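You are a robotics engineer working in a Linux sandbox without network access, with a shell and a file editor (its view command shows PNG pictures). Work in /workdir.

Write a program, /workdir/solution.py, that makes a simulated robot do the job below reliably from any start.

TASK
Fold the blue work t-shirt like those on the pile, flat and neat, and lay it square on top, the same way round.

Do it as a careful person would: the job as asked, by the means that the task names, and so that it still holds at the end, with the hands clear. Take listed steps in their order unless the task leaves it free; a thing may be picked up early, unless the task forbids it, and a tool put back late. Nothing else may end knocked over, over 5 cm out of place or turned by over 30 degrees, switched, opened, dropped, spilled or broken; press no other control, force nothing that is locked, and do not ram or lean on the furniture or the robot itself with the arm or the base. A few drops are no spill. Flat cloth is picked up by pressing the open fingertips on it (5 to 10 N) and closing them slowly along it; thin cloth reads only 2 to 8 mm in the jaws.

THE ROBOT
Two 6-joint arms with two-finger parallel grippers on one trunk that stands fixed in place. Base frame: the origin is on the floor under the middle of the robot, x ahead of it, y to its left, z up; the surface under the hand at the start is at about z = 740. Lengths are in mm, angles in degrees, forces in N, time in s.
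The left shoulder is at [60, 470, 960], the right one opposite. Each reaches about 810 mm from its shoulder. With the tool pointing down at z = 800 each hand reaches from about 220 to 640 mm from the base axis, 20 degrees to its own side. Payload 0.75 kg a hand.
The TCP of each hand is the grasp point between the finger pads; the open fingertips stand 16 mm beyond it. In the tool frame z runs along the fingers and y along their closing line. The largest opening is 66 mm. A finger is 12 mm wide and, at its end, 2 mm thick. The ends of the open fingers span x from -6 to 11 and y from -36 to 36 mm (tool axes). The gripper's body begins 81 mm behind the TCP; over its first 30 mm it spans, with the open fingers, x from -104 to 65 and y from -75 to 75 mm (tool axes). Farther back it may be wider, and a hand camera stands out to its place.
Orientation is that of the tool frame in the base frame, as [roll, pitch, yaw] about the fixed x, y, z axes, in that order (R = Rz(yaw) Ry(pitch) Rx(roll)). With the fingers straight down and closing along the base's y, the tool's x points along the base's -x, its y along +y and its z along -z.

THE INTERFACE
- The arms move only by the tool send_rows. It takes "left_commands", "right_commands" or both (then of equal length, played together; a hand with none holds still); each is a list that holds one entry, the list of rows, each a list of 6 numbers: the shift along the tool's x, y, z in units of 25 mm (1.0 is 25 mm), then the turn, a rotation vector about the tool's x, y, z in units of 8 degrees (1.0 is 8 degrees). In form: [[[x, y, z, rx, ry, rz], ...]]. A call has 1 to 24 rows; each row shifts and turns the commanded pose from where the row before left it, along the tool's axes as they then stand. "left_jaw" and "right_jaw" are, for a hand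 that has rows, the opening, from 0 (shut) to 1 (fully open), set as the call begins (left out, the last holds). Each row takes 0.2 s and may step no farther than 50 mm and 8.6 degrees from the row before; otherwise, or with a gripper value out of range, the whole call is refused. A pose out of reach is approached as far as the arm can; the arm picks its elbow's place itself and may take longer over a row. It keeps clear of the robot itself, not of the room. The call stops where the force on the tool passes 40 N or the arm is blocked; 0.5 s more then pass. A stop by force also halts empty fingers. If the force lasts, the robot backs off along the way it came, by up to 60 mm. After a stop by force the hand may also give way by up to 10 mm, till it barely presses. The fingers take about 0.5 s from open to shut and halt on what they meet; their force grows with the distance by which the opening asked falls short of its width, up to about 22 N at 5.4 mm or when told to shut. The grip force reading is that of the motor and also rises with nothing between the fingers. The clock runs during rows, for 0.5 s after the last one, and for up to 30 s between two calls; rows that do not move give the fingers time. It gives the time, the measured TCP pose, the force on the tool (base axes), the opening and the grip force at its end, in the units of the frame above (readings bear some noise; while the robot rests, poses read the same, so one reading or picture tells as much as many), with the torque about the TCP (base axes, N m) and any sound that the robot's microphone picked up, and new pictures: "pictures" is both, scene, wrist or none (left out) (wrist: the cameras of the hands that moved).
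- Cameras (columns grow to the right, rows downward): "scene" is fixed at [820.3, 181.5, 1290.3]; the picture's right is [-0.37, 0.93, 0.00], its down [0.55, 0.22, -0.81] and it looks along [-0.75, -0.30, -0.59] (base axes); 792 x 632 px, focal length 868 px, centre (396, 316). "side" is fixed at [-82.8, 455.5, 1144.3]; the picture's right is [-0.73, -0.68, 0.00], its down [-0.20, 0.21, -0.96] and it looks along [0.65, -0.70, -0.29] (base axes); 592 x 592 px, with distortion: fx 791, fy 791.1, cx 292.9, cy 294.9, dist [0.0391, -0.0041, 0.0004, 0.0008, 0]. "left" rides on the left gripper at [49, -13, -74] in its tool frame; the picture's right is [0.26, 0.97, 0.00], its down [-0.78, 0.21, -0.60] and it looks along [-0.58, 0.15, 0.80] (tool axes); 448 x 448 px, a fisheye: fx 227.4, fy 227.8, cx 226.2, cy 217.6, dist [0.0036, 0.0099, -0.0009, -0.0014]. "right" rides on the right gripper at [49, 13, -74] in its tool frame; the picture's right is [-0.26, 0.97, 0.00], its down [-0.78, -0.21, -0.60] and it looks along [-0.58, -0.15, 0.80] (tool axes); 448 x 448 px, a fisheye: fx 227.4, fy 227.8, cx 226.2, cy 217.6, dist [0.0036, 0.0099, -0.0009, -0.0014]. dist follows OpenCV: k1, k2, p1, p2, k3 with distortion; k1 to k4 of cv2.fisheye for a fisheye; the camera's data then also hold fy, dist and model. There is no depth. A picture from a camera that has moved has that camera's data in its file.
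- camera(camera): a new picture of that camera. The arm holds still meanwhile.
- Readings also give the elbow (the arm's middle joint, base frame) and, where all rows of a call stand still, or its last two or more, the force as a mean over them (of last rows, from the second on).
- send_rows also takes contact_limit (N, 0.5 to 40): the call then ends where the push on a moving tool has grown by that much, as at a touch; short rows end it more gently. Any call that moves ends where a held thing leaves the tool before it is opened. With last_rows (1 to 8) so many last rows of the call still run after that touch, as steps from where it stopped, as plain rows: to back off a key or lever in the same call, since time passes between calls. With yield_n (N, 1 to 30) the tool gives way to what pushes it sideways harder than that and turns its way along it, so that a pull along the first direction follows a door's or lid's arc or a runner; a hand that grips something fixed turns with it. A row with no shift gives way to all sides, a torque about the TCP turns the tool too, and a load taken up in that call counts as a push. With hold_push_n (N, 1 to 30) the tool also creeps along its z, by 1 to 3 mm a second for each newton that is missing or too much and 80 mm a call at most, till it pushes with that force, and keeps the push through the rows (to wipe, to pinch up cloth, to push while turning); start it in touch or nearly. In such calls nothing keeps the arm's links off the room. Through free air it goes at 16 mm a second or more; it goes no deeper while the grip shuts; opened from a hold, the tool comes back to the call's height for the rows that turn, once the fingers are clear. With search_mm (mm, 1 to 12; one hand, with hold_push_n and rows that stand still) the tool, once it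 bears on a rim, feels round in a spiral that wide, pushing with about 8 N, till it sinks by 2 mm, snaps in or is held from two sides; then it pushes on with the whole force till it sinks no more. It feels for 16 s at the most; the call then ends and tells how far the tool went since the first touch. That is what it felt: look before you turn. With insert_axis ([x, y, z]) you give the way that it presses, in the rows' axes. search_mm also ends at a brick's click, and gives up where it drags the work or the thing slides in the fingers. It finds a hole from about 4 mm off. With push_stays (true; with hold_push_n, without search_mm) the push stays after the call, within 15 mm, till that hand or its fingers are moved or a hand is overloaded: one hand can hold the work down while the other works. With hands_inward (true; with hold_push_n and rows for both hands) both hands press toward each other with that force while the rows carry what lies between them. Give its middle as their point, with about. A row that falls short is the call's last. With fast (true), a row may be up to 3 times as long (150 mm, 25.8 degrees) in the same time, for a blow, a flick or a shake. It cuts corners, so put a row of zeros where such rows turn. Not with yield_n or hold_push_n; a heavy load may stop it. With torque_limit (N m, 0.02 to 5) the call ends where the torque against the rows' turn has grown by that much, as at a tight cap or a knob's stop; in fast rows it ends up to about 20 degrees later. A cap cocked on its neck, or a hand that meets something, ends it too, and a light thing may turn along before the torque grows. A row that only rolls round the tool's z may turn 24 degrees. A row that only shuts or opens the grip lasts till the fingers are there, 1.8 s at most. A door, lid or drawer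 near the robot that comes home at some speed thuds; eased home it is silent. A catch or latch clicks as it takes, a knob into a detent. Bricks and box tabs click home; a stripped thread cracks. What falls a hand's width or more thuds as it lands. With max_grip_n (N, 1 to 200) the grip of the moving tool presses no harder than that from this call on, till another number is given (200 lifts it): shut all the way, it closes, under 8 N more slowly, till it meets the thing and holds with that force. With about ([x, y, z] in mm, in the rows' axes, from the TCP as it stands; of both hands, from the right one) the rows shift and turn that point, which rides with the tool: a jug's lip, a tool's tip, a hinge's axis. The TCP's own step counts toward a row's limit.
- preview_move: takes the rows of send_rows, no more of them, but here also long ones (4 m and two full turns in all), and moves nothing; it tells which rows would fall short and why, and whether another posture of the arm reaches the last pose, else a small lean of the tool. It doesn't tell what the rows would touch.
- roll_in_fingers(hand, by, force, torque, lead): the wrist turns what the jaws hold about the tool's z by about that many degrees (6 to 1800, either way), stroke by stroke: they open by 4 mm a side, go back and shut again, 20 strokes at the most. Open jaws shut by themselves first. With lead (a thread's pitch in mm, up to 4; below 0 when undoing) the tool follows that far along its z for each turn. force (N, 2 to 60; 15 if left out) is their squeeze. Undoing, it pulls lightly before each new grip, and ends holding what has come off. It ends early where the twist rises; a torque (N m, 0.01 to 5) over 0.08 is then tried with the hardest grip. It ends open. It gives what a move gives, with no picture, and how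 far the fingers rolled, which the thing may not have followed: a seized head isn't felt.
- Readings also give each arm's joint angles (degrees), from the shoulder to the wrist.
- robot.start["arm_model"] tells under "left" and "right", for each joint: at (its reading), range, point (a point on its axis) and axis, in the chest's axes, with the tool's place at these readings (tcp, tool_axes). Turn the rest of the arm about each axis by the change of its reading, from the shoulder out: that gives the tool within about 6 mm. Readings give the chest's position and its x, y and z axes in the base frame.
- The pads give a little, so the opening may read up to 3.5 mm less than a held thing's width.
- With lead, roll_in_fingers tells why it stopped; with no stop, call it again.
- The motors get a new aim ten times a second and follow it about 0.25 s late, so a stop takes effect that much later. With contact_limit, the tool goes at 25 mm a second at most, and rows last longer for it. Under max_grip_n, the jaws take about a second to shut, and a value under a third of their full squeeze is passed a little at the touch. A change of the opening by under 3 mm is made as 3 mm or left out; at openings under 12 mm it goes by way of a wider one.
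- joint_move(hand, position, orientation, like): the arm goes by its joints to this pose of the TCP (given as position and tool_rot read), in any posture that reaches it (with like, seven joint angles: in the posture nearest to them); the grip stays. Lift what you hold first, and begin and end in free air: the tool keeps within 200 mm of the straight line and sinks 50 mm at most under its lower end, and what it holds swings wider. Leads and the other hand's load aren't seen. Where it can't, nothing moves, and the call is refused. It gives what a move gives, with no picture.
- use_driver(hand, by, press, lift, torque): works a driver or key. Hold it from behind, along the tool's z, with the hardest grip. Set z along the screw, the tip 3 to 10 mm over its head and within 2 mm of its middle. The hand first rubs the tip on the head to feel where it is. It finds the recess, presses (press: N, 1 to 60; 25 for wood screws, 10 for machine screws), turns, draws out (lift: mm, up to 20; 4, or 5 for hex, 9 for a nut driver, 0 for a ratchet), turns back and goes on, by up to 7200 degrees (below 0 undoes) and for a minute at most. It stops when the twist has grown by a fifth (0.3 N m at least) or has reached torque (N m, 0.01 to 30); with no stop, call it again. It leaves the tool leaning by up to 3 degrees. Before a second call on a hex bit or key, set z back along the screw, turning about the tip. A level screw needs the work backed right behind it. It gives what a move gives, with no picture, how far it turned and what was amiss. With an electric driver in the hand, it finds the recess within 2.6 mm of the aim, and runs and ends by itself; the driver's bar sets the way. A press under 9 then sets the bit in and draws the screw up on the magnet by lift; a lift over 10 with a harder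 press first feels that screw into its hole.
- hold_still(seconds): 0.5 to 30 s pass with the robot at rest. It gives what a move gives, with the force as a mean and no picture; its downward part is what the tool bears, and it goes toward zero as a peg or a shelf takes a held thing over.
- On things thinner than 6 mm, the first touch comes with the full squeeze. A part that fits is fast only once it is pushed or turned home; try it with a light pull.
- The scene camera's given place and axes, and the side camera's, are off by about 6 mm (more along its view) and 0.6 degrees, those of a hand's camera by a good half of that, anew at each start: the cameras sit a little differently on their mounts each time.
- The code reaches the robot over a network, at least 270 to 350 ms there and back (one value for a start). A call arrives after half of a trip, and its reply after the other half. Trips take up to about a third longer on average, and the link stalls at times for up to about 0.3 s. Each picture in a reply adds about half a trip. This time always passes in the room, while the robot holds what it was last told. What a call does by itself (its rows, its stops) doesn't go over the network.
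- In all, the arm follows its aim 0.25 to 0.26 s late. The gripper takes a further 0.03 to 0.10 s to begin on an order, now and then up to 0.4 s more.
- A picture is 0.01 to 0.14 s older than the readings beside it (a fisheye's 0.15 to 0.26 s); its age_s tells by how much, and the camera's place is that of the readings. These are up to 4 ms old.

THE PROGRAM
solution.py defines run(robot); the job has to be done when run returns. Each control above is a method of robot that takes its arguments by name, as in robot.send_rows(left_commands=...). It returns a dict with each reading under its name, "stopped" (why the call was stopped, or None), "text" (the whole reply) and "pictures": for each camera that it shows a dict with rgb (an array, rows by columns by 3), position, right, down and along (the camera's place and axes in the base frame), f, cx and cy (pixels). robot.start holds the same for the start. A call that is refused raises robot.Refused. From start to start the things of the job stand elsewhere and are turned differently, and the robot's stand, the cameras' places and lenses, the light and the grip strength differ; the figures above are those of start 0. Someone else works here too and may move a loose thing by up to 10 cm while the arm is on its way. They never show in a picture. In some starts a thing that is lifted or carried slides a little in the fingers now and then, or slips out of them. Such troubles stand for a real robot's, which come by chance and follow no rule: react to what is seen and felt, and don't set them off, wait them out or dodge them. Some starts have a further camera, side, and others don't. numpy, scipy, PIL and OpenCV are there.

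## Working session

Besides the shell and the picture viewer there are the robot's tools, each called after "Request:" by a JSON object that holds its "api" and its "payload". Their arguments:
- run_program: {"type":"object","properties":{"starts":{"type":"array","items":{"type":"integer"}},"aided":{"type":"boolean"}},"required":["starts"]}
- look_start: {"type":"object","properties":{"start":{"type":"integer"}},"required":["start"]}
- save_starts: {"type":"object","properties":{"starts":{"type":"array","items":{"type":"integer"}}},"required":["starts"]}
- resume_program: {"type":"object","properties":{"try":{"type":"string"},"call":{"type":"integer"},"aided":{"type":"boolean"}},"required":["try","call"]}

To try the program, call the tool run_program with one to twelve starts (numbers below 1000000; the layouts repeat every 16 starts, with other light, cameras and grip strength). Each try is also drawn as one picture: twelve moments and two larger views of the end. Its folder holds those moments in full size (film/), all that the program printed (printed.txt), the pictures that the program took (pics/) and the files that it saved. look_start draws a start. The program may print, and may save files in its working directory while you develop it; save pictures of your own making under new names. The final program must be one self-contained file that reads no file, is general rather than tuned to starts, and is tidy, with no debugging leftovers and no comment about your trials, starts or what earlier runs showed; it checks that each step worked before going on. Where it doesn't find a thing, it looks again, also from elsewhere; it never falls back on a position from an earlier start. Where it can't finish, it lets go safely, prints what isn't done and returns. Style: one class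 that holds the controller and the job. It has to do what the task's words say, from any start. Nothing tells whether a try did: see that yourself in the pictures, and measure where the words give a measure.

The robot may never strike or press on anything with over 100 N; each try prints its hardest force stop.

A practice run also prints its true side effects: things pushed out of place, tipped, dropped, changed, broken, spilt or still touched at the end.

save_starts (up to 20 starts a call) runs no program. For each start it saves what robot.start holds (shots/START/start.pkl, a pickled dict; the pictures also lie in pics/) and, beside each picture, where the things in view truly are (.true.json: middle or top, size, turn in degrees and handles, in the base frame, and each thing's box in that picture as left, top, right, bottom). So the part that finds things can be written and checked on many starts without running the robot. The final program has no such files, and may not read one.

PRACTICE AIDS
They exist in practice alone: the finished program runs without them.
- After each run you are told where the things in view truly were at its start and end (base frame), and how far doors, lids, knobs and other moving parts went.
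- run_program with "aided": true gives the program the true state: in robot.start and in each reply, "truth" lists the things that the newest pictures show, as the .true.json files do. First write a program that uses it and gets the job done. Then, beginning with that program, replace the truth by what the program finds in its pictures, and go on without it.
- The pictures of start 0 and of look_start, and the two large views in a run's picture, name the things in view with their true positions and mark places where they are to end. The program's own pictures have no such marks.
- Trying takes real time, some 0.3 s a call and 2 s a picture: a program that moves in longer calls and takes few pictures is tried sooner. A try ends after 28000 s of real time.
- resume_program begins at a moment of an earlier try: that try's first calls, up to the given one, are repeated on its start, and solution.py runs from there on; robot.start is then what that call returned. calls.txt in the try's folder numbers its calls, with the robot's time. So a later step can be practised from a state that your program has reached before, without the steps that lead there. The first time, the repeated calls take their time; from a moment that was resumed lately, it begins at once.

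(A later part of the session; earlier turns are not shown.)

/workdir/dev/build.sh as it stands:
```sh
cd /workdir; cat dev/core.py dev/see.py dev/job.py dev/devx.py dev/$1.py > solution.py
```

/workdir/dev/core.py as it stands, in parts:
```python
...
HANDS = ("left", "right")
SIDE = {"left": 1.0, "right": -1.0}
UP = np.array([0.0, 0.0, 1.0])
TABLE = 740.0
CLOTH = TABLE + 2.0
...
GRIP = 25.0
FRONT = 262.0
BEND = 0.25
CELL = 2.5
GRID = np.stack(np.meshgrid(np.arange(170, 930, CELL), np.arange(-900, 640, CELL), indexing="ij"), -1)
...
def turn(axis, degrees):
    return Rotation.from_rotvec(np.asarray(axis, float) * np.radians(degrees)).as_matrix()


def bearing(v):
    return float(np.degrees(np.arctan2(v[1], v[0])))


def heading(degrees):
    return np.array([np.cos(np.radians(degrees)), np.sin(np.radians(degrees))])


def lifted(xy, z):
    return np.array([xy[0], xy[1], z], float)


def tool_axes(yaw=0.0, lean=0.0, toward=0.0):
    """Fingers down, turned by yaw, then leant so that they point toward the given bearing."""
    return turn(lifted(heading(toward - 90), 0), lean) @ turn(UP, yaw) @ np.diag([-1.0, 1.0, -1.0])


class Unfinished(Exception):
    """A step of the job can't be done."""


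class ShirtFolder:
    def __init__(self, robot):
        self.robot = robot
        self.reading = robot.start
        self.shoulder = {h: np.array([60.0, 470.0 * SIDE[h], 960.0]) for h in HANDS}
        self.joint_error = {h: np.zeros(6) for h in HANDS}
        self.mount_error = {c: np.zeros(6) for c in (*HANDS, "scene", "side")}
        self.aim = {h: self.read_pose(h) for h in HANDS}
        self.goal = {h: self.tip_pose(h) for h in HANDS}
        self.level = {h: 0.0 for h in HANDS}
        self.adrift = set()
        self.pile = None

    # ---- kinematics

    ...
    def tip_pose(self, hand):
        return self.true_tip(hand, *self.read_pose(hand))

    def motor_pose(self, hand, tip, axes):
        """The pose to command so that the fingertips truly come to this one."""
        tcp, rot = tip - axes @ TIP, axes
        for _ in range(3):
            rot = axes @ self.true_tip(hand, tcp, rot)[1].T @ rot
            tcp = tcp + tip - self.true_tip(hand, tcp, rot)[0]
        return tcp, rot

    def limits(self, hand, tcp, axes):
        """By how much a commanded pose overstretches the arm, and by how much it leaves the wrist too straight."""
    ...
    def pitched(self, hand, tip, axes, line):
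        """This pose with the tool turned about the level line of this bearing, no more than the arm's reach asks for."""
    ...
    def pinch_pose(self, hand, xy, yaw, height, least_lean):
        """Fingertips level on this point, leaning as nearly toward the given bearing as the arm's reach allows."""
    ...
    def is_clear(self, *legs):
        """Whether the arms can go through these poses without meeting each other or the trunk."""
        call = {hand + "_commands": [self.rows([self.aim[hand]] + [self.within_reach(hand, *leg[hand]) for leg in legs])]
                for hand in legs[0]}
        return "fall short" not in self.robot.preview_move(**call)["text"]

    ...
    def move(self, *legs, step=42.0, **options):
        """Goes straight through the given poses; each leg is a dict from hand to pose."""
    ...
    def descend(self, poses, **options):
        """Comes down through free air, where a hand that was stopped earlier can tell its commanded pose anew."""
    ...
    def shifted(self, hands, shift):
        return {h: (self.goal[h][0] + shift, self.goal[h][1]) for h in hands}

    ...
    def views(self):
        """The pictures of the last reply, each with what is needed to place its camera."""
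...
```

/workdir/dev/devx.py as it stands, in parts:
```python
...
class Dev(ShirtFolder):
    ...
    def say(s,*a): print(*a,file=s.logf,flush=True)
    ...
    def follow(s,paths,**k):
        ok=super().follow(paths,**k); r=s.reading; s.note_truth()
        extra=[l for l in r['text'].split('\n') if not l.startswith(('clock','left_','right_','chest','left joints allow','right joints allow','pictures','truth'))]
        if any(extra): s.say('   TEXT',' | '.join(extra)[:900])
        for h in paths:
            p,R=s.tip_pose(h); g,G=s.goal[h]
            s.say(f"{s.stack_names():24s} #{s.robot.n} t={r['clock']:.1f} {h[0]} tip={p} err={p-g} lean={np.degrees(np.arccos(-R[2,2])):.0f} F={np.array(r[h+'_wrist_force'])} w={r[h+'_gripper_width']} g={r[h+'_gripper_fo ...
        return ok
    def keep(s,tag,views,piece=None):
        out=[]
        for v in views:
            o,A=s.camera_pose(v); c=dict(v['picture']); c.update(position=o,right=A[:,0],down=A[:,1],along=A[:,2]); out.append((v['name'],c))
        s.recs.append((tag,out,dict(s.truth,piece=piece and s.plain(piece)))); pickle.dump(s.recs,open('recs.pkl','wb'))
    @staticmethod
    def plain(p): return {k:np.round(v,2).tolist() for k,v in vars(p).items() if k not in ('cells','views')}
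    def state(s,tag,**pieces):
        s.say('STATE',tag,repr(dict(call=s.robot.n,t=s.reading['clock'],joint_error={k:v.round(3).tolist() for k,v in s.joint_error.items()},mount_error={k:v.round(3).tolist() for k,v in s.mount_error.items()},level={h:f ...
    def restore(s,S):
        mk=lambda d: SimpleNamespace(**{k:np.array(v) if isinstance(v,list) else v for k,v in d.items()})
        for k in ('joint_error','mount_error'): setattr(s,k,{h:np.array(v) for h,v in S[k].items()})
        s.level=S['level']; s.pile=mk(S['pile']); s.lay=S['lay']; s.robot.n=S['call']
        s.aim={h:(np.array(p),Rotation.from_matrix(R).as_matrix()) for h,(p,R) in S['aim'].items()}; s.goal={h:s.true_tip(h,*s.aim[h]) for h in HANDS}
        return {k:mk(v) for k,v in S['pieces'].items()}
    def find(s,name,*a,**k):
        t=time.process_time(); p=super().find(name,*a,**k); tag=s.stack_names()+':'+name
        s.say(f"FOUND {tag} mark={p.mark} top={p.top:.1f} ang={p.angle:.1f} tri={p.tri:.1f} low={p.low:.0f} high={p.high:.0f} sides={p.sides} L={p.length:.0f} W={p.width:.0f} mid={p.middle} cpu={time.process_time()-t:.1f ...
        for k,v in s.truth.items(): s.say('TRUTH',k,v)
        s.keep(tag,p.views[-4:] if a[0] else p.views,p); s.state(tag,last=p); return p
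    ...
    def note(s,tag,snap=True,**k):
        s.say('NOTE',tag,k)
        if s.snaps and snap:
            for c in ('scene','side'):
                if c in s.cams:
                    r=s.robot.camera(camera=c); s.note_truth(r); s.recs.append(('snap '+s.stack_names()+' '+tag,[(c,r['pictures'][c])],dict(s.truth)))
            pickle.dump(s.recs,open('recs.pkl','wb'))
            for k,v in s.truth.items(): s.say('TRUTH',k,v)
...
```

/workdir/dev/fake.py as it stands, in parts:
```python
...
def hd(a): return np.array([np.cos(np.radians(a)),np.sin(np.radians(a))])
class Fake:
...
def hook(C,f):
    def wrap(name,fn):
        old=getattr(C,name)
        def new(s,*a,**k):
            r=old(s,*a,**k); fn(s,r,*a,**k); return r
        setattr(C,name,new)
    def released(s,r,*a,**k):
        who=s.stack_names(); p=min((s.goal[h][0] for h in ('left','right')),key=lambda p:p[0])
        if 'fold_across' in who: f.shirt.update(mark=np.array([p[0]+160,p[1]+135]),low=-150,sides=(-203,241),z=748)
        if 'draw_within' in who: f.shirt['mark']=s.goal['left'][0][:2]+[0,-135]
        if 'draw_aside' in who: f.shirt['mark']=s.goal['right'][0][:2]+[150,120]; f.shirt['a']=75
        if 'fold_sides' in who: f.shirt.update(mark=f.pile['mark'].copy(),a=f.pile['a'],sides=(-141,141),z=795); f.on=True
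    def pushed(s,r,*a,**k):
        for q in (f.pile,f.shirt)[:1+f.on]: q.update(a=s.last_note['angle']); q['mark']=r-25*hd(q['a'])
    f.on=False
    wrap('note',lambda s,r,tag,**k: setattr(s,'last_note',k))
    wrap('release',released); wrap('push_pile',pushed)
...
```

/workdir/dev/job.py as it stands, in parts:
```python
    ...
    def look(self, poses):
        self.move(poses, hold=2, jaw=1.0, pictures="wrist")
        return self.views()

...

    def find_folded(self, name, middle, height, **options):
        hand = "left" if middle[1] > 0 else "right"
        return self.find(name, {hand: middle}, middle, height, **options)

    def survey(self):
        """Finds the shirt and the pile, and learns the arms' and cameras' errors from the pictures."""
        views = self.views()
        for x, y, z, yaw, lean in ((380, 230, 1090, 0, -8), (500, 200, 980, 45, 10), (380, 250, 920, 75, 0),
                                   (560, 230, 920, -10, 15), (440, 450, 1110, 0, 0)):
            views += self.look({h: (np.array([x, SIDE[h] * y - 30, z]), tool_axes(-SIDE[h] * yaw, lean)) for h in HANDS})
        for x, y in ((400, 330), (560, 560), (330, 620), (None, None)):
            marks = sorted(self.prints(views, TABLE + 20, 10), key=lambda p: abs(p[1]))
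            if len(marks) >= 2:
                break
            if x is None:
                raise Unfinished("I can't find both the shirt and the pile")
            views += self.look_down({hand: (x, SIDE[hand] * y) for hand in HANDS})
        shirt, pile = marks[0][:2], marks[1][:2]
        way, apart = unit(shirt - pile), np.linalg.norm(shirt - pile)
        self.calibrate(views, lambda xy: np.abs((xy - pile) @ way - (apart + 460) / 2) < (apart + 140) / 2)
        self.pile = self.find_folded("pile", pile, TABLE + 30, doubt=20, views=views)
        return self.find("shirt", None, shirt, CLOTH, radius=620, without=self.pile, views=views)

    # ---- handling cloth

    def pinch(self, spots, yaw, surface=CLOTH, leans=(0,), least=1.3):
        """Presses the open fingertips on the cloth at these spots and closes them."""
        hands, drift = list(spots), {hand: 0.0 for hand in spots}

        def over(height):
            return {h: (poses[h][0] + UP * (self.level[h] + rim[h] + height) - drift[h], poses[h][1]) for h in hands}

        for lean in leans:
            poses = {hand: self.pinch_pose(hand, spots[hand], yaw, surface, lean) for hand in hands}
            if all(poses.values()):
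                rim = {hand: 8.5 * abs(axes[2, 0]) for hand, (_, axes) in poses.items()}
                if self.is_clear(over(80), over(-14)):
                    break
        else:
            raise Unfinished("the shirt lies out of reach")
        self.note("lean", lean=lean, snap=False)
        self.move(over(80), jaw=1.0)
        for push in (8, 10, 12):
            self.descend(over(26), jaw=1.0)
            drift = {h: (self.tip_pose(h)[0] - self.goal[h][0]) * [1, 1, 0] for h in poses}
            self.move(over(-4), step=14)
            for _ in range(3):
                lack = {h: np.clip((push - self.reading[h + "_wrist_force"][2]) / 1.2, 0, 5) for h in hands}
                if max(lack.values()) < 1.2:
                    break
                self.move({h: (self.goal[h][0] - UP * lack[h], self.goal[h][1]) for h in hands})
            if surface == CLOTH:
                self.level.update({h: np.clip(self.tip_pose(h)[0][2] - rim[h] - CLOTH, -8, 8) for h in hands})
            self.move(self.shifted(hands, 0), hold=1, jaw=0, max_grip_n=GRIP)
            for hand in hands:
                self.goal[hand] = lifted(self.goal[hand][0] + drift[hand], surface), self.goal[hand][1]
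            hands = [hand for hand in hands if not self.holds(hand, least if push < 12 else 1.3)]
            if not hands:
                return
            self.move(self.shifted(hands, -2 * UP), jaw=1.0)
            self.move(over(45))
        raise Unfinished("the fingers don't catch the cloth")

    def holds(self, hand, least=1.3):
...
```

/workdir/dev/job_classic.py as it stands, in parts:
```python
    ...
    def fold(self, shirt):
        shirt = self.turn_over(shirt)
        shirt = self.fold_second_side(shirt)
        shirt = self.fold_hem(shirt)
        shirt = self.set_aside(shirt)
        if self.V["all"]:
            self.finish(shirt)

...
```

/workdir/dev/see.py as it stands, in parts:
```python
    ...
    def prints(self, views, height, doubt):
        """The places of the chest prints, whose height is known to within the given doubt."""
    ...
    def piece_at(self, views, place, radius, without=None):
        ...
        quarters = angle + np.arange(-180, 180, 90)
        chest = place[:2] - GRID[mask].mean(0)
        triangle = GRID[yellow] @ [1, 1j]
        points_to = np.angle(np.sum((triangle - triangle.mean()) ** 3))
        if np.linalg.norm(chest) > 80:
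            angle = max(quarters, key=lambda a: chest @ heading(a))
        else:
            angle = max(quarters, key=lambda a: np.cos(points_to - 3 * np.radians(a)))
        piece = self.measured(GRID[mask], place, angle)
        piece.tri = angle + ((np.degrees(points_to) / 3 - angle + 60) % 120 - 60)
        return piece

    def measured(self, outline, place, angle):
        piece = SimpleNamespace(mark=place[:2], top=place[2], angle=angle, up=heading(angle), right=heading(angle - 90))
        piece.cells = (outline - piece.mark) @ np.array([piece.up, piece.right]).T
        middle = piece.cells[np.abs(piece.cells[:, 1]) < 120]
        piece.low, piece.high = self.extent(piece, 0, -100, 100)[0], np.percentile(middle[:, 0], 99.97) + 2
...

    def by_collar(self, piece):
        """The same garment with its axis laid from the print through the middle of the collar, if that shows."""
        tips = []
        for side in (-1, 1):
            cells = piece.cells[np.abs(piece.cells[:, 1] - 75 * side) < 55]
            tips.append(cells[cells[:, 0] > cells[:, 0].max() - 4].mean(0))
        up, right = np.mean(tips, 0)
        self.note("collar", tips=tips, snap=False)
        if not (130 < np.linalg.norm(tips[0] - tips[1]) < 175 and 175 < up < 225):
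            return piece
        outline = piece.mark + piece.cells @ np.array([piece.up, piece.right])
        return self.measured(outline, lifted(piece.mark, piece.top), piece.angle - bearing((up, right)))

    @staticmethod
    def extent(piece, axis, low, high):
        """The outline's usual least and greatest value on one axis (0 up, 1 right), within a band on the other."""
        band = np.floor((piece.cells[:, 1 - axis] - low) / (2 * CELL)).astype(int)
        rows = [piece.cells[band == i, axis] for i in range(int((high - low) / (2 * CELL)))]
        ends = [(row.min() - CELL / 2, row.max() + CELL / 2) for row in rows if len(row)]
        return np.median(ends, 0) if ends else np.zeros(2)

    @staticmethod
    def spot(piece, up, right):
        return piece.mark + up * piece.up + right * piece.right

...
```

View /workdir/tmp/o.jpg

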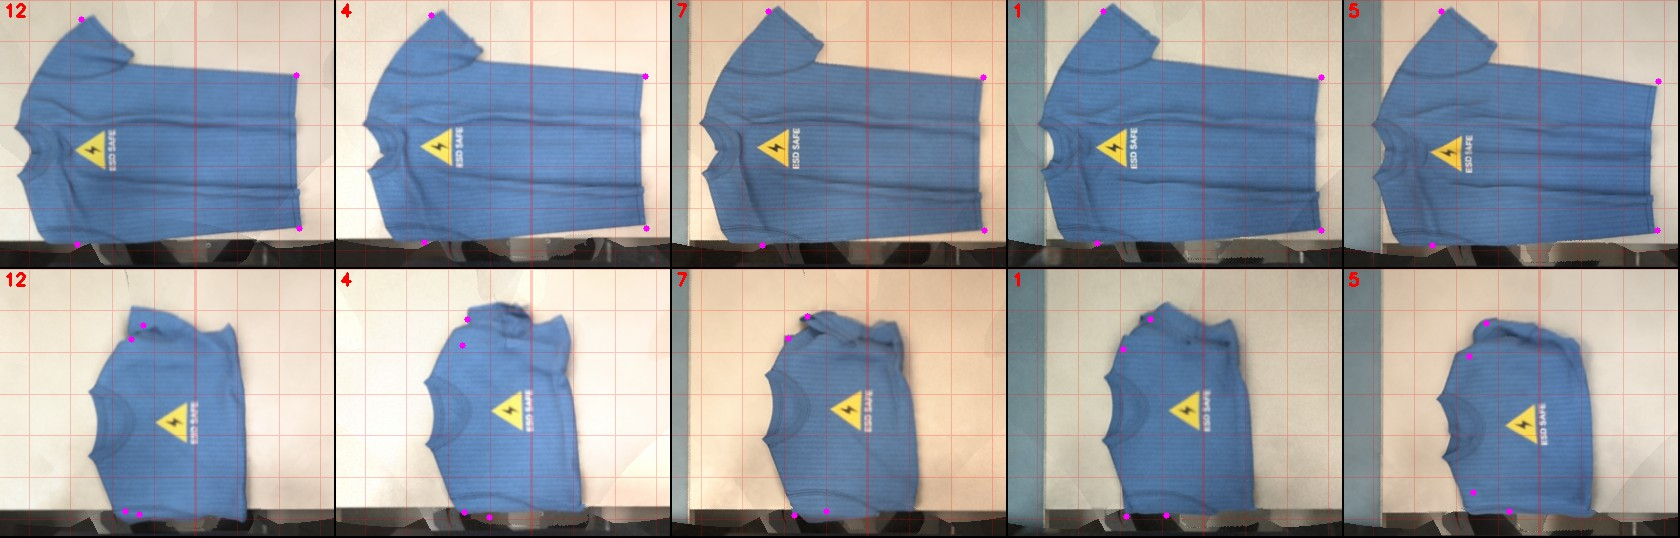

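```bash
cd /workdir; cp dev/job.py dev/job_x5.py; python3 - <<'EOF'
c=open('dev/core.py').read()
c=c.replace('''    """A step of the job can't be done."""
''','''    """A step of the job can't be done."""


class Missed(Unfinished):
    """The shirt wasn't caught, but still lies so that the step can begin anew."""
''')
c=c.replace("""        self.pile = None

""","""        self.pile = self.home = None

""",1)
open('dev/core.py','w').write(c)

s=open('dev/see.py').read()
s=s.replace("""        piece = self.measured(GRID[mask], place, angle)
        piece.tri = angle + ((np.degrees(points_to) / 3 - angle + 60) % 120 - 60)
        return piece

    def measured(self, outline, place, angle):
        piece = SimpleNamespace(mark=place[:2], top=place[2], angle=angle, up=heading(angle), right=heading(angle - 90))
        piece.cells = (outline - piece.mark) @ np.array([piece.up, piece.right]).T
""","""        tri = angle + (np.degrees(points_to) / 3 - angle + 60) % 120 - 60
        return self.measured(SimpleNamespace(mark=place[:2], top=place[2], tri=tri, area=GRID[mask]), angle)

    def measured(self, piece, angle):
        piece.angle, piece.up, piece.right = angle, heading(angle), heading(angle - 90)
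        piece.cells = (piece.area - piece.mark) @ np.array([piece.up, piece.right]).T
""")
a=s.index("    def by_collar"); b=s.index("    @staticmethod\n    def extent")
s=s[:a]+'''    def by_collar(self, piece):
        """The same garment with its axis taken from the print and, if that shows, from the middle of the collar."""
        piece = self.measured(piece, piece.tri)
        tips = []
        for side in (-1, 1):
            cells = piece.cells[np.abs(piece.cells[:, 1] - 75 * side) < 55]
            tips.append(cells[cells[:, 0] > cells[:, 0].max() - 4].mean(0))
        up, right = np.mean(tips, 0)
        self.note("collar", tips=tips, snap=False)
        if 130 < np.linalg.norm(tips[0] - tips[1]) < 175 and 175 < up < 225:
            return self.measured(piece, piece.angle - 0.6 * bearing((up, right)))
        return piece

    def carried_with(self, pile, before, now):
        """The pile after a print that lies on it has gone from one pose to another."""
        change = now.tri - before.tri
        mark = now.mark + turn(UP, change)[:2, :2] @ (pile.mark - before.mark)
        angle = pile.angle + change
        pile = SimpleNamespace(**vars(pile) | dict(mark=mark, angle=angle, up=heading(angle), right=heading(angle - 90)))
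        pile.middle = self.spot(pile, (pile.low + pile.high) / 2, pile.sides.mean())
        return pile

'''+s[b:]
open('dev/see.py','w').write(s)

j=open('dev/job.py').read()
a=j.index("    def find_folded"); b=j.index("    def survey")
j=j[:a]+'''    def find_folded(self, name, middle, height, hands=HANDS, **options):
        hand = "left" if middle[1] > 0 and "left" in hands else "right"
        return self.find(name, {hand: middle}, middle, height, **options)

    def find_shirt(self, mark):
        """The open or halved shirt, whose print is near this point."""
        places = {"left": mark + [0, 40], "right": mark - [0, 260]}
        shirt = self.find("shirt", places, mark, CLOTH + 3, radius=620, without=self.pile)
        return shirt if shirt.length > 520 else self.by_collar(shirt)

'''+j[b:]
j=j.replace("""        self.pile = self.find_folded("pile", pile, TABLE + 30, doubt=20, views=views)
""","""        self.pile = self.topmost = self.find_folded("pile", pile, TABLE + 30, doubt=20, views=views)
""")
j=j[:j.index("    # ---- handling cloth")]+'''    # ---- handling cloth

    def pinch(self, spots, yaw, surface=CLOTH, leans=(0,), thickness=THINNEST, mark=None):
        """Presses the open fingertips on the cloth at these spots and closes them, if the print is still at its mark."""
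        hands, drift = list(spots), {hand: 0.0 for hand in spots}

        def over(height):
            return {h: (poses[h][0] + UP * (self.level[h] + rim[h] + height) - drift[h], poses[h][1]) for h in hands}

        for lean in leans:
            poses = {hand: self.pinch_pose(hand, spots[hand], yaw, surface, lean) for hand in hands}
            if all(poses.values()):
                rim = {hand: 8.5 * abs(axes[2, 0]) for hand, (_, axes) in poses.items()}
                if self.is_clear(over(80), over(-14)):
                    break
        else:
            raise Unfinished("the shirt lies out of reach")
        self.move(over(80), jaw=1.0, pictures=None if mark is None else "wrist")
        if mark is not None:
            shifts = [np.linalg.norm(p[:2] - mark) for p in self.prints(self.views(), surface, 3)]
            self.note("lean", lean=lean, shifts=shifts, snap=False)
            if shifts and 30 < min(shifts) < 160:
                raise Missed("the shirt keeps being moved")
        for push, least in ((8, thickness), (10, thickness), (12, THINNEST)):
            self.descend(over(26), jaw=1.0)
            drift = {h: (self.tip_pose(h)[0] - self.goal[h][0]) * [1, 1, 0] for h in poses}
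            self.move(over(-4), step=14)
            for _ in range(3):
                lack = {h: np.clip((push - self.reading[h + "_wrist_force"][2]) / 1.2, 0, 5) for h in hands}
                if max(lack.values()) < 1.2:
                    break
                self.move({h: (self.goal[h][0] - UP * lack[h], self.goal[h][1]) for h in hands})
            if surface == CLOTH:
                self.level.update({h: np.clip(self.tip_pose(h)[0][2] - rim[h] - CLOTH, -8, 8) for h in hands})
            self.move(self.shifted(hands, 0), hold=1, jaw=0, max_grip_n=GRIP)
            for hand in hands:
                self.goal[hand] = lifted(self.goal[hand][0] + drift[hand], surface), self.goal[hand][1]
            hands = [hand for hand in hands if not self.holds(hand, least)]
            if not hands:
                return
            self.move(self.shifted(hands, -2 * UP), jaw=1.0)
            self.move(over(45))
        raise Missed("the fingers don't catch the cloth")

    def holds(self, hand, least=THINNEST):
        return least < self.reading[hand + "_gripper_width"] < 15

    def carry(self, legs, step, failure=Unfinished):
        if not self.move(*legs, step=step):
            raise failure("the arms were stopped while they carried the shirt")
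        if not all(self.holds(hand) for hand in legs[0]):
            raise failure("the shirt slipped from the fingers")

    def release(self, hands, away=(0, 0), opening=0.3):
        away = lifted(away, 0)
        self.move(self.shifted(hands, 0), jaw=opening)
        self.move(self.shifted(hands, 8 * away + 10 * UP), self.shifted(hands, 12 * away + 70 * UP), step=25)

    def let_go(self):
        """Lowers whatever the hands still hold, opens them and lifts them clear."""
        holding = [hand for hand in HANDS if self.holds(hand)]
        if holding:
            self.move({h: (self.goal[h][0] - UP * max(self.goal[h][0][2] - TABLE - 90, 0), self.goal[h][1]) for h in holding})
            self.release(holding)
        self.move({h: (self.goal[h][0] + UP * max(TABLE + 150 - self.goal[h][0][2], 0), self.goal[h][1]) for h in HANDS}, jaw=1.0)

    def rest(self, hands=HANDS):
        self.move({hand: self.rest_pose(hand) for hand in hands})

    @staticmethod
    def rest_pose(hand):
        return np.array([380.0, 380.0 * SIDE[hand], 1080.0]), tool_axes()

    # ---- sliding the pile

    def push_pile(self, middle, angle, hands):
        """Pushes the pile by one side along a bend toward this place, and returns how far it should have gone.

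        A push ends early where the bend changes, the arm's reach ends, or the place is near enough for a last look.
        """
        pile = self.pile
        way = middle - pile.middle
        side = 90 * np.sign(way @ heading(angle + 90))
        length = np.linalg.norm(way)
        askew = (bearing(way) - pile.angle - side + 180) % 360 - 180
        last_turn = np.clip(angle - pile.angle, -BEND * length, BEND * length)
        bow = np.clip(6 * askew - 3 * last_turn, abs(last_turn) - BEND * length, BEND * length - abs(last_turn))
        shares = np.linspace(0, 1, int(length / 16) + 2)
        facings = pile.angle + side + last_turn * shares + bow * shares * (1 - shares)
        levers = FRICTION_RADIUS ** 2 * np.radians(last_turn + bow * (1 - 2 * shares)) / length
        track = np.vstack([[0, 0], np.cumsum(heading((facings[1:] + facings[:-1]) / 2).T, 0)])
        track = pile.middle + track * (way @ heading(angle + side)) / (track[-1] @ heading(angle + side))
        count = np.sum((np.abs(levers - levers[0]) < 50) & ((length < 250) | (length * (1 - shares) > 130)))
        count = max(count, min(len(track), 7))
        lever = levers[:count].mean()

        def pose(hand, i, back=0.0, height=0.0):
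            tip = track[i] - (pile.width / 2 + 6 + back) * heading(facings[i]) + lever * heading(facings[i] - 90)
            return lifted(tip, TABLE + 13 + self.level[hand] + height), tool_axes(facings[i], self.V["plean"], facings[i])

        def strain(hand, i, back=0.0):
            return self.limits(hand, *self.motor_pose(hand, *pose(hand, i, back)))[0]

        def pushing(i, back=0.0):
            """Joint friction leaves an arm that draws in lower than one that reaches out."""
            reach = [np.linalg.norm(pose(hand, i, b)[0] - self.shoulder[hand]) for b in (40, 0)]
            return pose(hand, i, back, self.V["ff"] * np.clip((reach[0] - reach[1]) / 8, 0, 1))

        hand = min(hands, key=lambda h: max(strain(h, 0, 28), strain(h, min(5, count - 1))))
        last = max(i for i in range(count) if i == 0 or strain(hand, i) < 25)
        self.move({h: pose(h, 0, 28, 130) if h == hand else self.rest_pose(h) for h in hands}, jaw=1.0)
        self.descend({hand: pose(hand, 0, 28)}, step=30)
        self.follow({hand: [pushing(0, 14)] + [pushing(i) for i in range(last + 1)]}, hold=1)
        away = -lifted(heading(facings[last]), 0)
        self.move(self.shifted([hand], 30 * away + 8 * UP), self.shifted([hand], 45 * away + 130 * UP), step=30)
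        self.note("pushed", snap=False, hand=hand, last=(last, len(track)), lever=round(lever), bow=round(bow / 4), expect=track[last], angle=round(facings[last] - side, 1))
        return track[last] - pile.middle

    def find_pile(self, shift, hands):
        """Follows the pile by the print on its top."""
        seen = self.find_folded("pile", self.topmost.mark + shift, self.topmost.top, hands)
        self.pile, self.topmost = self.carried_with(self.pile, self.topmost, seen), seen
        self.note("pile", snap=False, middle=self.pile.middle, angle=round(self.pile.angle, 1))

    def slide_pile(self, middle, angle, hands):
        way = np.sign(middle[1] - self.pile.middle[1])
        for _ in range(6):
            if (middle[1] - self.pile.middle[1]) * way < 10:
                break
            self.find_pile(self.push_pile(middle, angle, hands), hands)
        if np.linalg.norm(middle - self.pile.middle) > 45:
            raise Unfinished("the pile doesn't slide to its place")

    # ---- the steps of the job

    def draw_within_reach(self, shirt):
        """Draws the open shirt along by its neck until both hands can take it by the waist."""
        shift = self.V["shift_y"] - self.spot(shirt, self.pile.low, 0)[1]
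        if shift < 25:
            return shirt
        self.rest(["right"])
        self.pinch({"left": self.spot(shirt, self.V["neck"], 0)}, shirt.angle - 90 + self.V["neck_yaw"], mark=shirt.mark)
        end = np.array([self.V["shift_x"], shift - self.V["gain"], self.level["left"]])
        self.carry([self.shifted(["left"], s) for s in (22 * UP, end + 22 * UP, end)], 25, Missed)
        self.release(["left"], opening=1.0)
        return self.find_shirt(shirt.mark + [0, shift])

    def fold_across(self, shirt):
        """Hangs the shirt by its waist and lays it down with the hem half under the collar half."""
        line = self.pile.low - self.V["fold"]
        seam = self.extent(shirt, 1, line - 40, line + 40)[0]
        hem = [self.extent(shirt, 0, right - 25, right + 25)[0] for right in (-150, 0, 100)]
        spots = {"right": self.spot(shirt, line + hem[0] - hem[1], seam + self.V["near_in"]),
                 "left": self.spot(shirt, line + hem[2] - hem[1], self.V["far_at"])}
        spots["right"][0] = max(spots["right"][0], FRONT + 8)
        self.note("spots", hem=hem, seam=seam, spots=spots, snap=False)
        self.pinch(spots, shirt.angle - 90, leans=(10, 0), mark=shirt.mark)
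        grips = dict(self.goal)
        span = self.V["span"] - (spots["right"] - self.spot(shirt, 0, seam + self.V["near_in"])) @ shirt.right
        hang, start, top = self.pile.length - 10, spots["right"][1], 250

        def held(y, high):
            return {"right": self.pitched("right", np.array([FRONT, y, CLOTH + high]), grips["right"][1], 0),
                    "left": (np.array([FRONT + span, y, CLOTH + high]), grips["left"][1])}

        self.carry([self.shifted(HANDS, 40 * UP)], 30, Missed)
        self.carry([held(start + 25, 110), held(top - 70, hang + 20), held(top, hang + 28)], 30)
        end = top - hang - self.V["drag"]
        self.carry([held(top - 15, hang - 15), held(end + self.V["late"], 45), held(end, 16)], 24)
        self.release(HANDS, (0, -1))
        shirt = self.find_shirt(np.array([FRONT + 190, end + 140]))
        if abs(shirt.length - self.pile.length) > 45:
            raise Unfinished("the cross fold hasn't come out")
        return shirt

    def take_by_side(self, shirt):
        """Pinches the halved shirt at both ends of the line of its near side fold."""
        line = -self.pile.width / 2 + self.V["line"]
        low = self.extent(shirt, 0, line - 10, line + 40)[0]
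        span = max(shirt.high - self.V["shoulder"] - low - 22, 236)
        spots = {"right": self.spot(shirt, low + 22, line), "left": self.spot(shirt, low + 22 + span, line)}
        self.pinch(spots, shirt.angle, CLOTH + 3, leans=(25, 17, 9), thickness=4.5, mark=shirt.mark)
        hold = SimpleNamespace(start=spots["right"], angle=shirt.angle, span=span, middle=(shirt.high - low) / 2 - 22,
                               axes={hand: turn(UP, -shirt.angle) @ self.goal[hand][1] for hand in HANDS})
        self.carry([self.held(hold, hold.start, hold.angle, CLOTH + 25)], 24, Missed)
        return hold

    def held(self, hold, start, angle, height):
        """Both hands' poses with the held line at this height, running from this point toward this bearing."""
        tips = {"right": start, "left": start + hold.span * heading(angle)}
        return {h: (lifted(tips[h], height + self.level[h]), turn(UP, angle) @ hold.axes[h]) for h in HANDS}

    def draw_aside(self, hold):
        """Draws the shirt to the left, out of the pile's way; the right hand lets go and the left one keeps its hold."""
        end, hold.angle = np.array(self.V["end"], float), self.V["end_angle"]
        self.carry([self.held(hold, end + self.V["via"], hold.angle, CLOTH + 25), self.held(hold, end, hold.angle, CLOTH + 14)], 24)
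        self.move(self.shifted(["right"], -14 * UP), hold=1)
        hold.start = self.tip_pose("right")[0][:2]
        self.release(["right"], opening=1.0)

    def fold_sides(self, hold):
        """Hangs the halved shirt by one fold line and lays it on the pile so that both sides end underneath."""
        self.pinch({"right": hold.start}, hold.angle, CLOTH + 3, leans=(25, 17, 9), thickness=4.5)
        hold.axes["right"] = turn(UP, -hold.angle) @ self.goal["right"][1]
        hold.span += self.V["taut"]
        pile = self.pile
        up = (pile.low + pile.high) / 2 - hold.middle + self.V["dup"]

        def held(start, angle, height):
            return {h: self.pitched(h, *pose, angle) for h, pose in self.held(hold, start, angle, height).items()}

        def above(right, height, twist):
            """The held line over the pile; the twist sets its collar end so much farther left."""
            return held(self.spot(pile, up, right), pile.angle + bearing((hold.span, twist)), pile.top + 8 + height)

        near, far, wide = pile.sides[0] + self.V["dnear"], pile.sides[1] + self.V["dx"], pile.width + self.V["dz"]
        tw, tw2, dip = self.V["twist"], self.V["twist2"], self.V["dip"]
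        self.carry([held(hold.start + [15, 0], hold.angle, CLOTH + 70),
                    held(hold.start + [15, -20], hold.angle - 5, CLOTH + 330),
                    held(hold.start + [0, -60], (hold.angle + pile.angle) / 2, CLOTH + 500),
                    above(far - 210, wide + 205, tw2)], 32)
        self.carry([above(far - 184, wide + 175, tw2), above(far, wide, tw), above(far, wide - dip, tw)], 22)
        self.carry([above(far - 110, wide - 110 - dip / 3, (tw + tw2) / 2), above(near + 30, 42, tw2), above(near, 18, tw2)], 22)
        self.release(HANDS, -pile.right)
        self.move(self.shifted(["left"], 80 * UP), {"left": self.rest_pose("left")})

    def pat_flat(self):
        """Presses the side folds down with the open fingertips."""
        pile, legs = self.pile, []
        left, right = pile.sides + (35, -35)
        for up, across in ((pile.low + 65, left), (pile.low + 65, right), (pile.low + 160, right), (pile.low + 255, right)):
            tip = self.spot(pile, up, across)
            axes = tool_axes(90, 12, bearing(lifted(tip, 0) - self.shoulder["right"]))
            legs += [{"right": (lifted(tip, pile.top + self.level["right"] + height), axes)} for height in (95, 30, 8, 8, 95)]
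        self.move(*legs, step=30, jaw=1.0)

    def check_fold(self):
        """Measures the folded shirt against the pile beneath it, and returns what is amiss."""
        pile = self.pile
        shirt = self.topmost = self.find_folded("folded shirt", pile.mark, pile.top + 22, doubt=8)
        outline = (shirt.area - pile.mark) @ np.array([pile.up, pile.right]).T
        beyond = np.r_[[pile.low, pile.sides[0]] - outline.min(0), outline.max(0) - [pile.high, pile.sides[1]]]
        offset = (shirt.mark - pile.mark) @ np.array([pile.up, pile.right]).T
        self.note("checked", snap=False, beyond=beyond, offset=offset, turn=round(shirt.tri - pile.angle, 1))
        return [fault for fault, found in (
            ("the shirt sticks out past the pile", beyond.max() > 25),
            ("the shirt doesn't lie square on the pile", np.abs(offset).max() > 25 or abs(shirt.tri - pile.angle) > 10)) if found]

    def surely(self, step, shirt):
        """Does a step, and begins it anew from a fresh look where the shirt has moved or escapes the fingers."""
        for _ in range(2):
            try:
                return step(shirt)
            except Missed:
                self.let_go()
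                shirt = self.find_shirt(shirt.mark)
        return step(shirt)

    def fold_onto_pile(self):
        shirt = self.surely(self.draw_within_reach, self.survey())
        shirt = self.surely(self.fold_across, shirt)
        hold = self.surely(self.take_by_side, shirt)
        self.draw_aside(hold)
        self.find_pile(0, ["right"])
        self.home = self.pile
        self.slide_pile(np.array([self.V["pile_x"], hold.start[1] - self.V["gap"]]), 0.0, ["right"])
        self.fold_sides(hold)
        if self.V["peek"]: self.find_folded("unpatted shirt", self.pile.mark, self.pile.top + 22, doubt=8)
        self.pat_flat()
        return self.check_fold()

    def put_pile_back(self):
        if self.home is not None:
            self.slide_pile(self.home.middle, self.home.angle, HANDS)
        self.rest()

    def work(self):
        faults = []
        for part in (self.fold_onto_pile, self.put_pile_back):
            try:
                faults += part() or []
            except (Unfinished, self.robot.Refused) as error:
                faults.append(str(error))
                self.let_go()
                self.rest()
        print("Not done: " + "; ".join(faults) if faults else "The shirt lies folded on the pile.")
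'''
open('dev/job.py','w').write(j)
c=open('dev/core.py').read()
c=c.replace("BEND = 0.25\n","THINNEST = 1.3\nBEND = 0.25\nFRICTION_RADIUS = 125.0\n").replace("self.pile = self.home = None","self.pile = self.topmost = self.home = None")
open('dev/core.py','w').write(c)
d=open('dev/devx.py').read()
d=d[:d.index("STEPS=")]+'''STEPS=('survey','draw_within_reach','take_by_side','draw_aside','fold_across','fold_sides','pat_flat','check_fold','put_pile_back','let_go','push_pile','slide_pile','pinch','release','look')
BASE=dict(plean=18,ff=6,fold=3,near_in=42,far_at=100,span=338,drag=45,late=45,neck=125,neck_yaw=90,shift_x=10,shift_y=50,gain=18,line=-4,shoulder=95,taut=10,dup=0,dnear=17,dx=17,dz=3,twist=42,twist2=14,dip=30,pile_x=409,gap=186,end=(283,145),via=(20,0),end_angle=84,peek=True)
'''
d=d.replace("if k not in ('cells','views')","if k not in ('cells','views','area')")
open('dev/devx.py','w').write(d)
f=open('dev/fake.py').read()
a=f.index("    def pushed("); b=f.index("    f.on=False")
f=f[:a]+'''    def pushed(s,r,*a,**k):
        for q in (f.pile,f.shirt)[:1+f.on]: q.update(a=s.last_note['angle']); q['mark']=s.last_note['expect']-25*hd(q['a'])
'''+f[b:]
f=f.replace("p[0]+160,p[1]+135","p[0]+190,p[1]+135").replace("s.goal['left'][0][:2]+[0,-135]","s.goal['left'][0][:2]+[0,-107]")
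open('dev/fake.py','w').write(f)
EOF
cat > dev/e13.py <<'EOF'
def run(robot):
    d=Dev(robot); d.V=dict(BASE)
    d.V.update({12:dict(dip=0),7:dict(dip=0,drag=60,late=60),0:dict(dip=45,drag=60,late=35),5:dict(dip=45,neck_yaw=0,gain=-15),8:dict(drag=30,late=50)}.get(d.lay,{})); d.say('V',d.V)
    d.work()
EOF
sh dev/build.sh e13; python3 dev/fake.py 13 5; grep -a -v -E "^(TRUTH|STATE|cal)" tmp/f/log.txt | grep -a -E "^fold_sides |^fold_across |NOTE|pat_|FOUND" | sed -E 's/ +/ /g; s/F=.*//; s/np.float64//g' | cut -c1-170
```

```text
The shirt lies folded on the pile.
calls 72 clock 202
The shirt lies folded on the pile.
calls 89 clock 247
FOUND survey:pile mark=[ 490.5 -625.2] top=774.6 ang=0.6 tri=0.2 low=-157 high=212 sides=[-143.9 145.6] L=369 W=289 mid=[ 518.2 -625.7] cpu=1.3
FOUND survey:shirt mark=[447. 20.8] top=742.0 ang=90.4 tri=89.9 low=-480 high=206 sides=[-206.8 183.2] L=686 W=390 mid=[ 436.1 -116.1] cpu=0.8
NOTE lean {'lean': 0, 'shifts': [(0.08412367772016663)]}
FOUND draw_within_reach:shirt mark=[456. 239.2] top=743.6 ang=90.4 tri=89.4 low=-480 high=206 sides=[-205.8 184.2] L=686 W=390 mid=[446.1 102. ] cpu=0.8
NOTE spots {'hem': [(-479.38470548077794), (-477.9406820240812), (-481.0689345276612)], 'seam': (-205.85710758568217), 'spots': {'right': array([293.3, 76.8]), 'left': ar
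NOTE lean {'lean': 10, 'shifts': [(1.0351574586842158)]}
fold_across #24 t=47.9 l tip=[557.1 77. 782. ] err=[-0. -0. 0.] lean=18 
fold_across #24 t=47.9 r tip=[293.3 76.8 782. ] err=[-0. 0. 0.] lean=10 
fold_across #25 t=51.9 r tip=[ 262. 250. 1129.] err=[-0. -0. 0.] lean=75 
fold_across #25 t=51.9 l tip=[ 600. 250. 1129.] err=[ 0. -0. 0.] lean=34 
fold_across #26 t=57.6 r tip=[ 262. -154. 758.] err=[-0. 0. 0.] lean=10 
fold_across #26 t=57.6 l tip=[545.3 -90.8 778.4] err=[-54.7 63.2 20.4] lean=56 
FOUND fold_across:shirt mark=[452.5 -31.3] top=746.6 ang=89.4 tri=90.1 low=-150 high=208 sides=[-203.8 243.5] L=358 W=447 mid=[472.6 -2.7] cpu=0.9
NOTE collar {'tips': [array([204.6, -70.5]), array([204.3, 71.4])]}
NOTE lean {'lean': 25, 'shifts': []}
FOUND :pile mark=[ 490.6 -625.1] top=774.6 ang=-0.6 tri=-0.1 low=-157 high=212 sides=[-146.3 145.5] L=369 W=292 mid=[ 518.1 -625. ] cpu=0.4
NOTE pile {'middle': array([ 518.3, -625.7]), 'angle': (0.4)}
NOTE pushed {'hand': 'right', 'last': (29, 39), 'lever': 7, 'bow': 16, 'expect': array([ 424.4, -181.3]), 'angle': (11.4)}
FOUND slide_pile:pile mark=[ 399.9 -186.6] top=774.6 ang=11.8 tri=11.4 low=-157 high=212 sides=[-145.8 145.3] L=369 W=291 mid=[ 426.8 -180.7] cpu=0.4
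NOTE pile {'middle': array([ 427.1, -181.7]), 'angle': (11.9)}
NOTE pushed {'hand': 'right', 'last': (9, 10), 'lever': -23, 'bow': 2, 'expect': array([409., -41.]), 'angle': (0.0)}
FOUND slide_pile:pile mark=[383.9 -41.4] top=774.5 ang=-0.4 tri=0.0 low=-155 high=234 sides=[-255.7 144.1] L=390 W=400 mid=[423.9 14.1] cpu=0.4
NOTE pile {'middle': array([411.7, -42. ]), 'angle': (0.4)}
fold_sides #62 t=147.7 l tip=[ 504.8 20.9 1272.1] err=[-0. -0. 0.] lean=74 
fold_sides #62 t=147.7 r tip=[ 254.2 5. 1276.1] err=[-0. -0. 0.] lean=50 
fold_sides #63 t=152.0 l tip=[ 503.2 -161.6 1022.1] err=[-0. -0. 0.] lean=73 
fold_sides #63 t=152.0 r tip=[ 255.9 -205. 1026.1] err=[-0. -0. 0.] lean=25 
fold_sides #64 t=156.4 l tip=[504.2 100.4 792.6] err=[-0. -0. 0.] lean=25 
fold_sides #64 t=156.4 r tip=[253.6 84.5 796.6] err=[-0. -0. 0.] lean=25 
fold_sides #67 t=162.0 l tip=[ 380. 380. 1080.] err=[ 0. -0. 0.] lean=0 
FOUND :unpatted shirt mark=[383.9 -41.5] top=796.4 ang=-0.6 tri=0.1 low=-153 high=211 sides=[-145.3 142.2] L=364 W=288 mid=[413.2 -40.2] cpu=0.4
pat_flat #72 t=182.2 r tip=[ 483. -151.2 865.6] err=[-0. 0. 0.] lean=12 
FOUND check_fold:folded shirt mark=[383.9 -41.5] top=796.4 ang=-0.6 tri=-0.0 low=-153 high=211 sides=[-145.4 142.2] L=364 W=288 mid=[413.2 -40.2] cpu=0.4
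NOTE checked {'beyond': array([-4.2, 1.2, -3. , -3. ]), 'offset': array([-0.1, 0.1]), 'turn': (-0.5)}
NOTE pushed {'hand': 'left', 'last': (13, 39), 'lever': 6, 'bow': 15, 'expect': array([ 441., -243.]), 'angle': (13.9)}
FOUND put_pile_back/slide_pile:pile mark=[ 416.5 -249.6] top=796.5 ang=13.4 tri=13.8 low=-152 high=211 sides=[-143.6 143.1] L=363 W=287 mid=[ 445.3 -242.4] cpu=0.4
NOTE pile {'middle': array([ 443.7, -243.4]), 'angle': (14.3)}
NOTE pushed {'hand': 'right', 'last': (16, 26), 'lever': -4, 'bow': 6, 'expect': array([ 503.8, -486. ]), 'angle': (10.5)}
FOUND put_pile_back/slide_pile:pile mark=[ 478.8 -490.9] top=796.4 ang=11.0 tri=10.5 low=-152 high=211 sides=[-143.5 143. ] L=363 W=287 mid=[ 508.1 -485. ] cpu=0.4
NOTE pile {'middle': array([ 506.3, -486.4]), 'angle': (11.0)}
NOTE pushed {'hand': 'right', 'last': (9, 10), 'lever': -21, 'bow': -1, 'expect': array([ 518.3, -625.7]), 'angle': (0.4)}
FOUND put_pile_back/slide_pile:pile mark=[ 492.8 -625.9] top=796.4 ang=-0.2 tri=0.2 low=-152 high=212 sides=[-142.2 142.8] L=363 W=285 mid=[ 523. -626.3] cpu=0.4
NOTE pile {'middle': array([ 520.6, -626.4]), 'angle': (0.6)}
```

```bash
cd /workdir; ls; ls dev; wc -l solution.py dev/core.py dev/see.py dev/job.py dev/devx.py dev/e13.py; cat dev/e13.py
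```

```text
__pycache__
dev
pics
runs
shots
solution.py
start0
tmp
base0.py
build.sh
calib.py
calib2.py
core.py
core_old.py
core_x3.py
core_x4.py
devx.py
e1.py
e10.py
e11.py
e12.py
e13.py
e2.py
e3.py
e3b.py
e4.py
e5.py
e6.py
e7.py
e8.py
e9.py
fake.py
job.py
job_classic.py
job_old.py
job_x3.py
job_x4.py
job_x5.py
lays.py
mk.sh
off.py
see.py
see_old.py
see_x3.py
see_x4.py
sheet.py
show.py
t1.py
tab.py
tab2.py
vis.py
   964 solution.py
   412 dev/core.py
   134 dev/see.py
   351 dev/job.py
    63 dev/devx.py
     4 dev/e13.py
  1928 total
def run(robot):
    d=Dev(robot); d.V=dict(BASE)
    d.V.update({12:dict(dip=0),7:dict(dip=0,drag=60,late=60),0:dict(dip=45,drag=60,late=35),5:dict(dip=45,neck_yaw=0,gain=-15),8:dict(drag=30,late=50)}.get(d.lay,{})); d.say('V',d.V)
    d.work()
```

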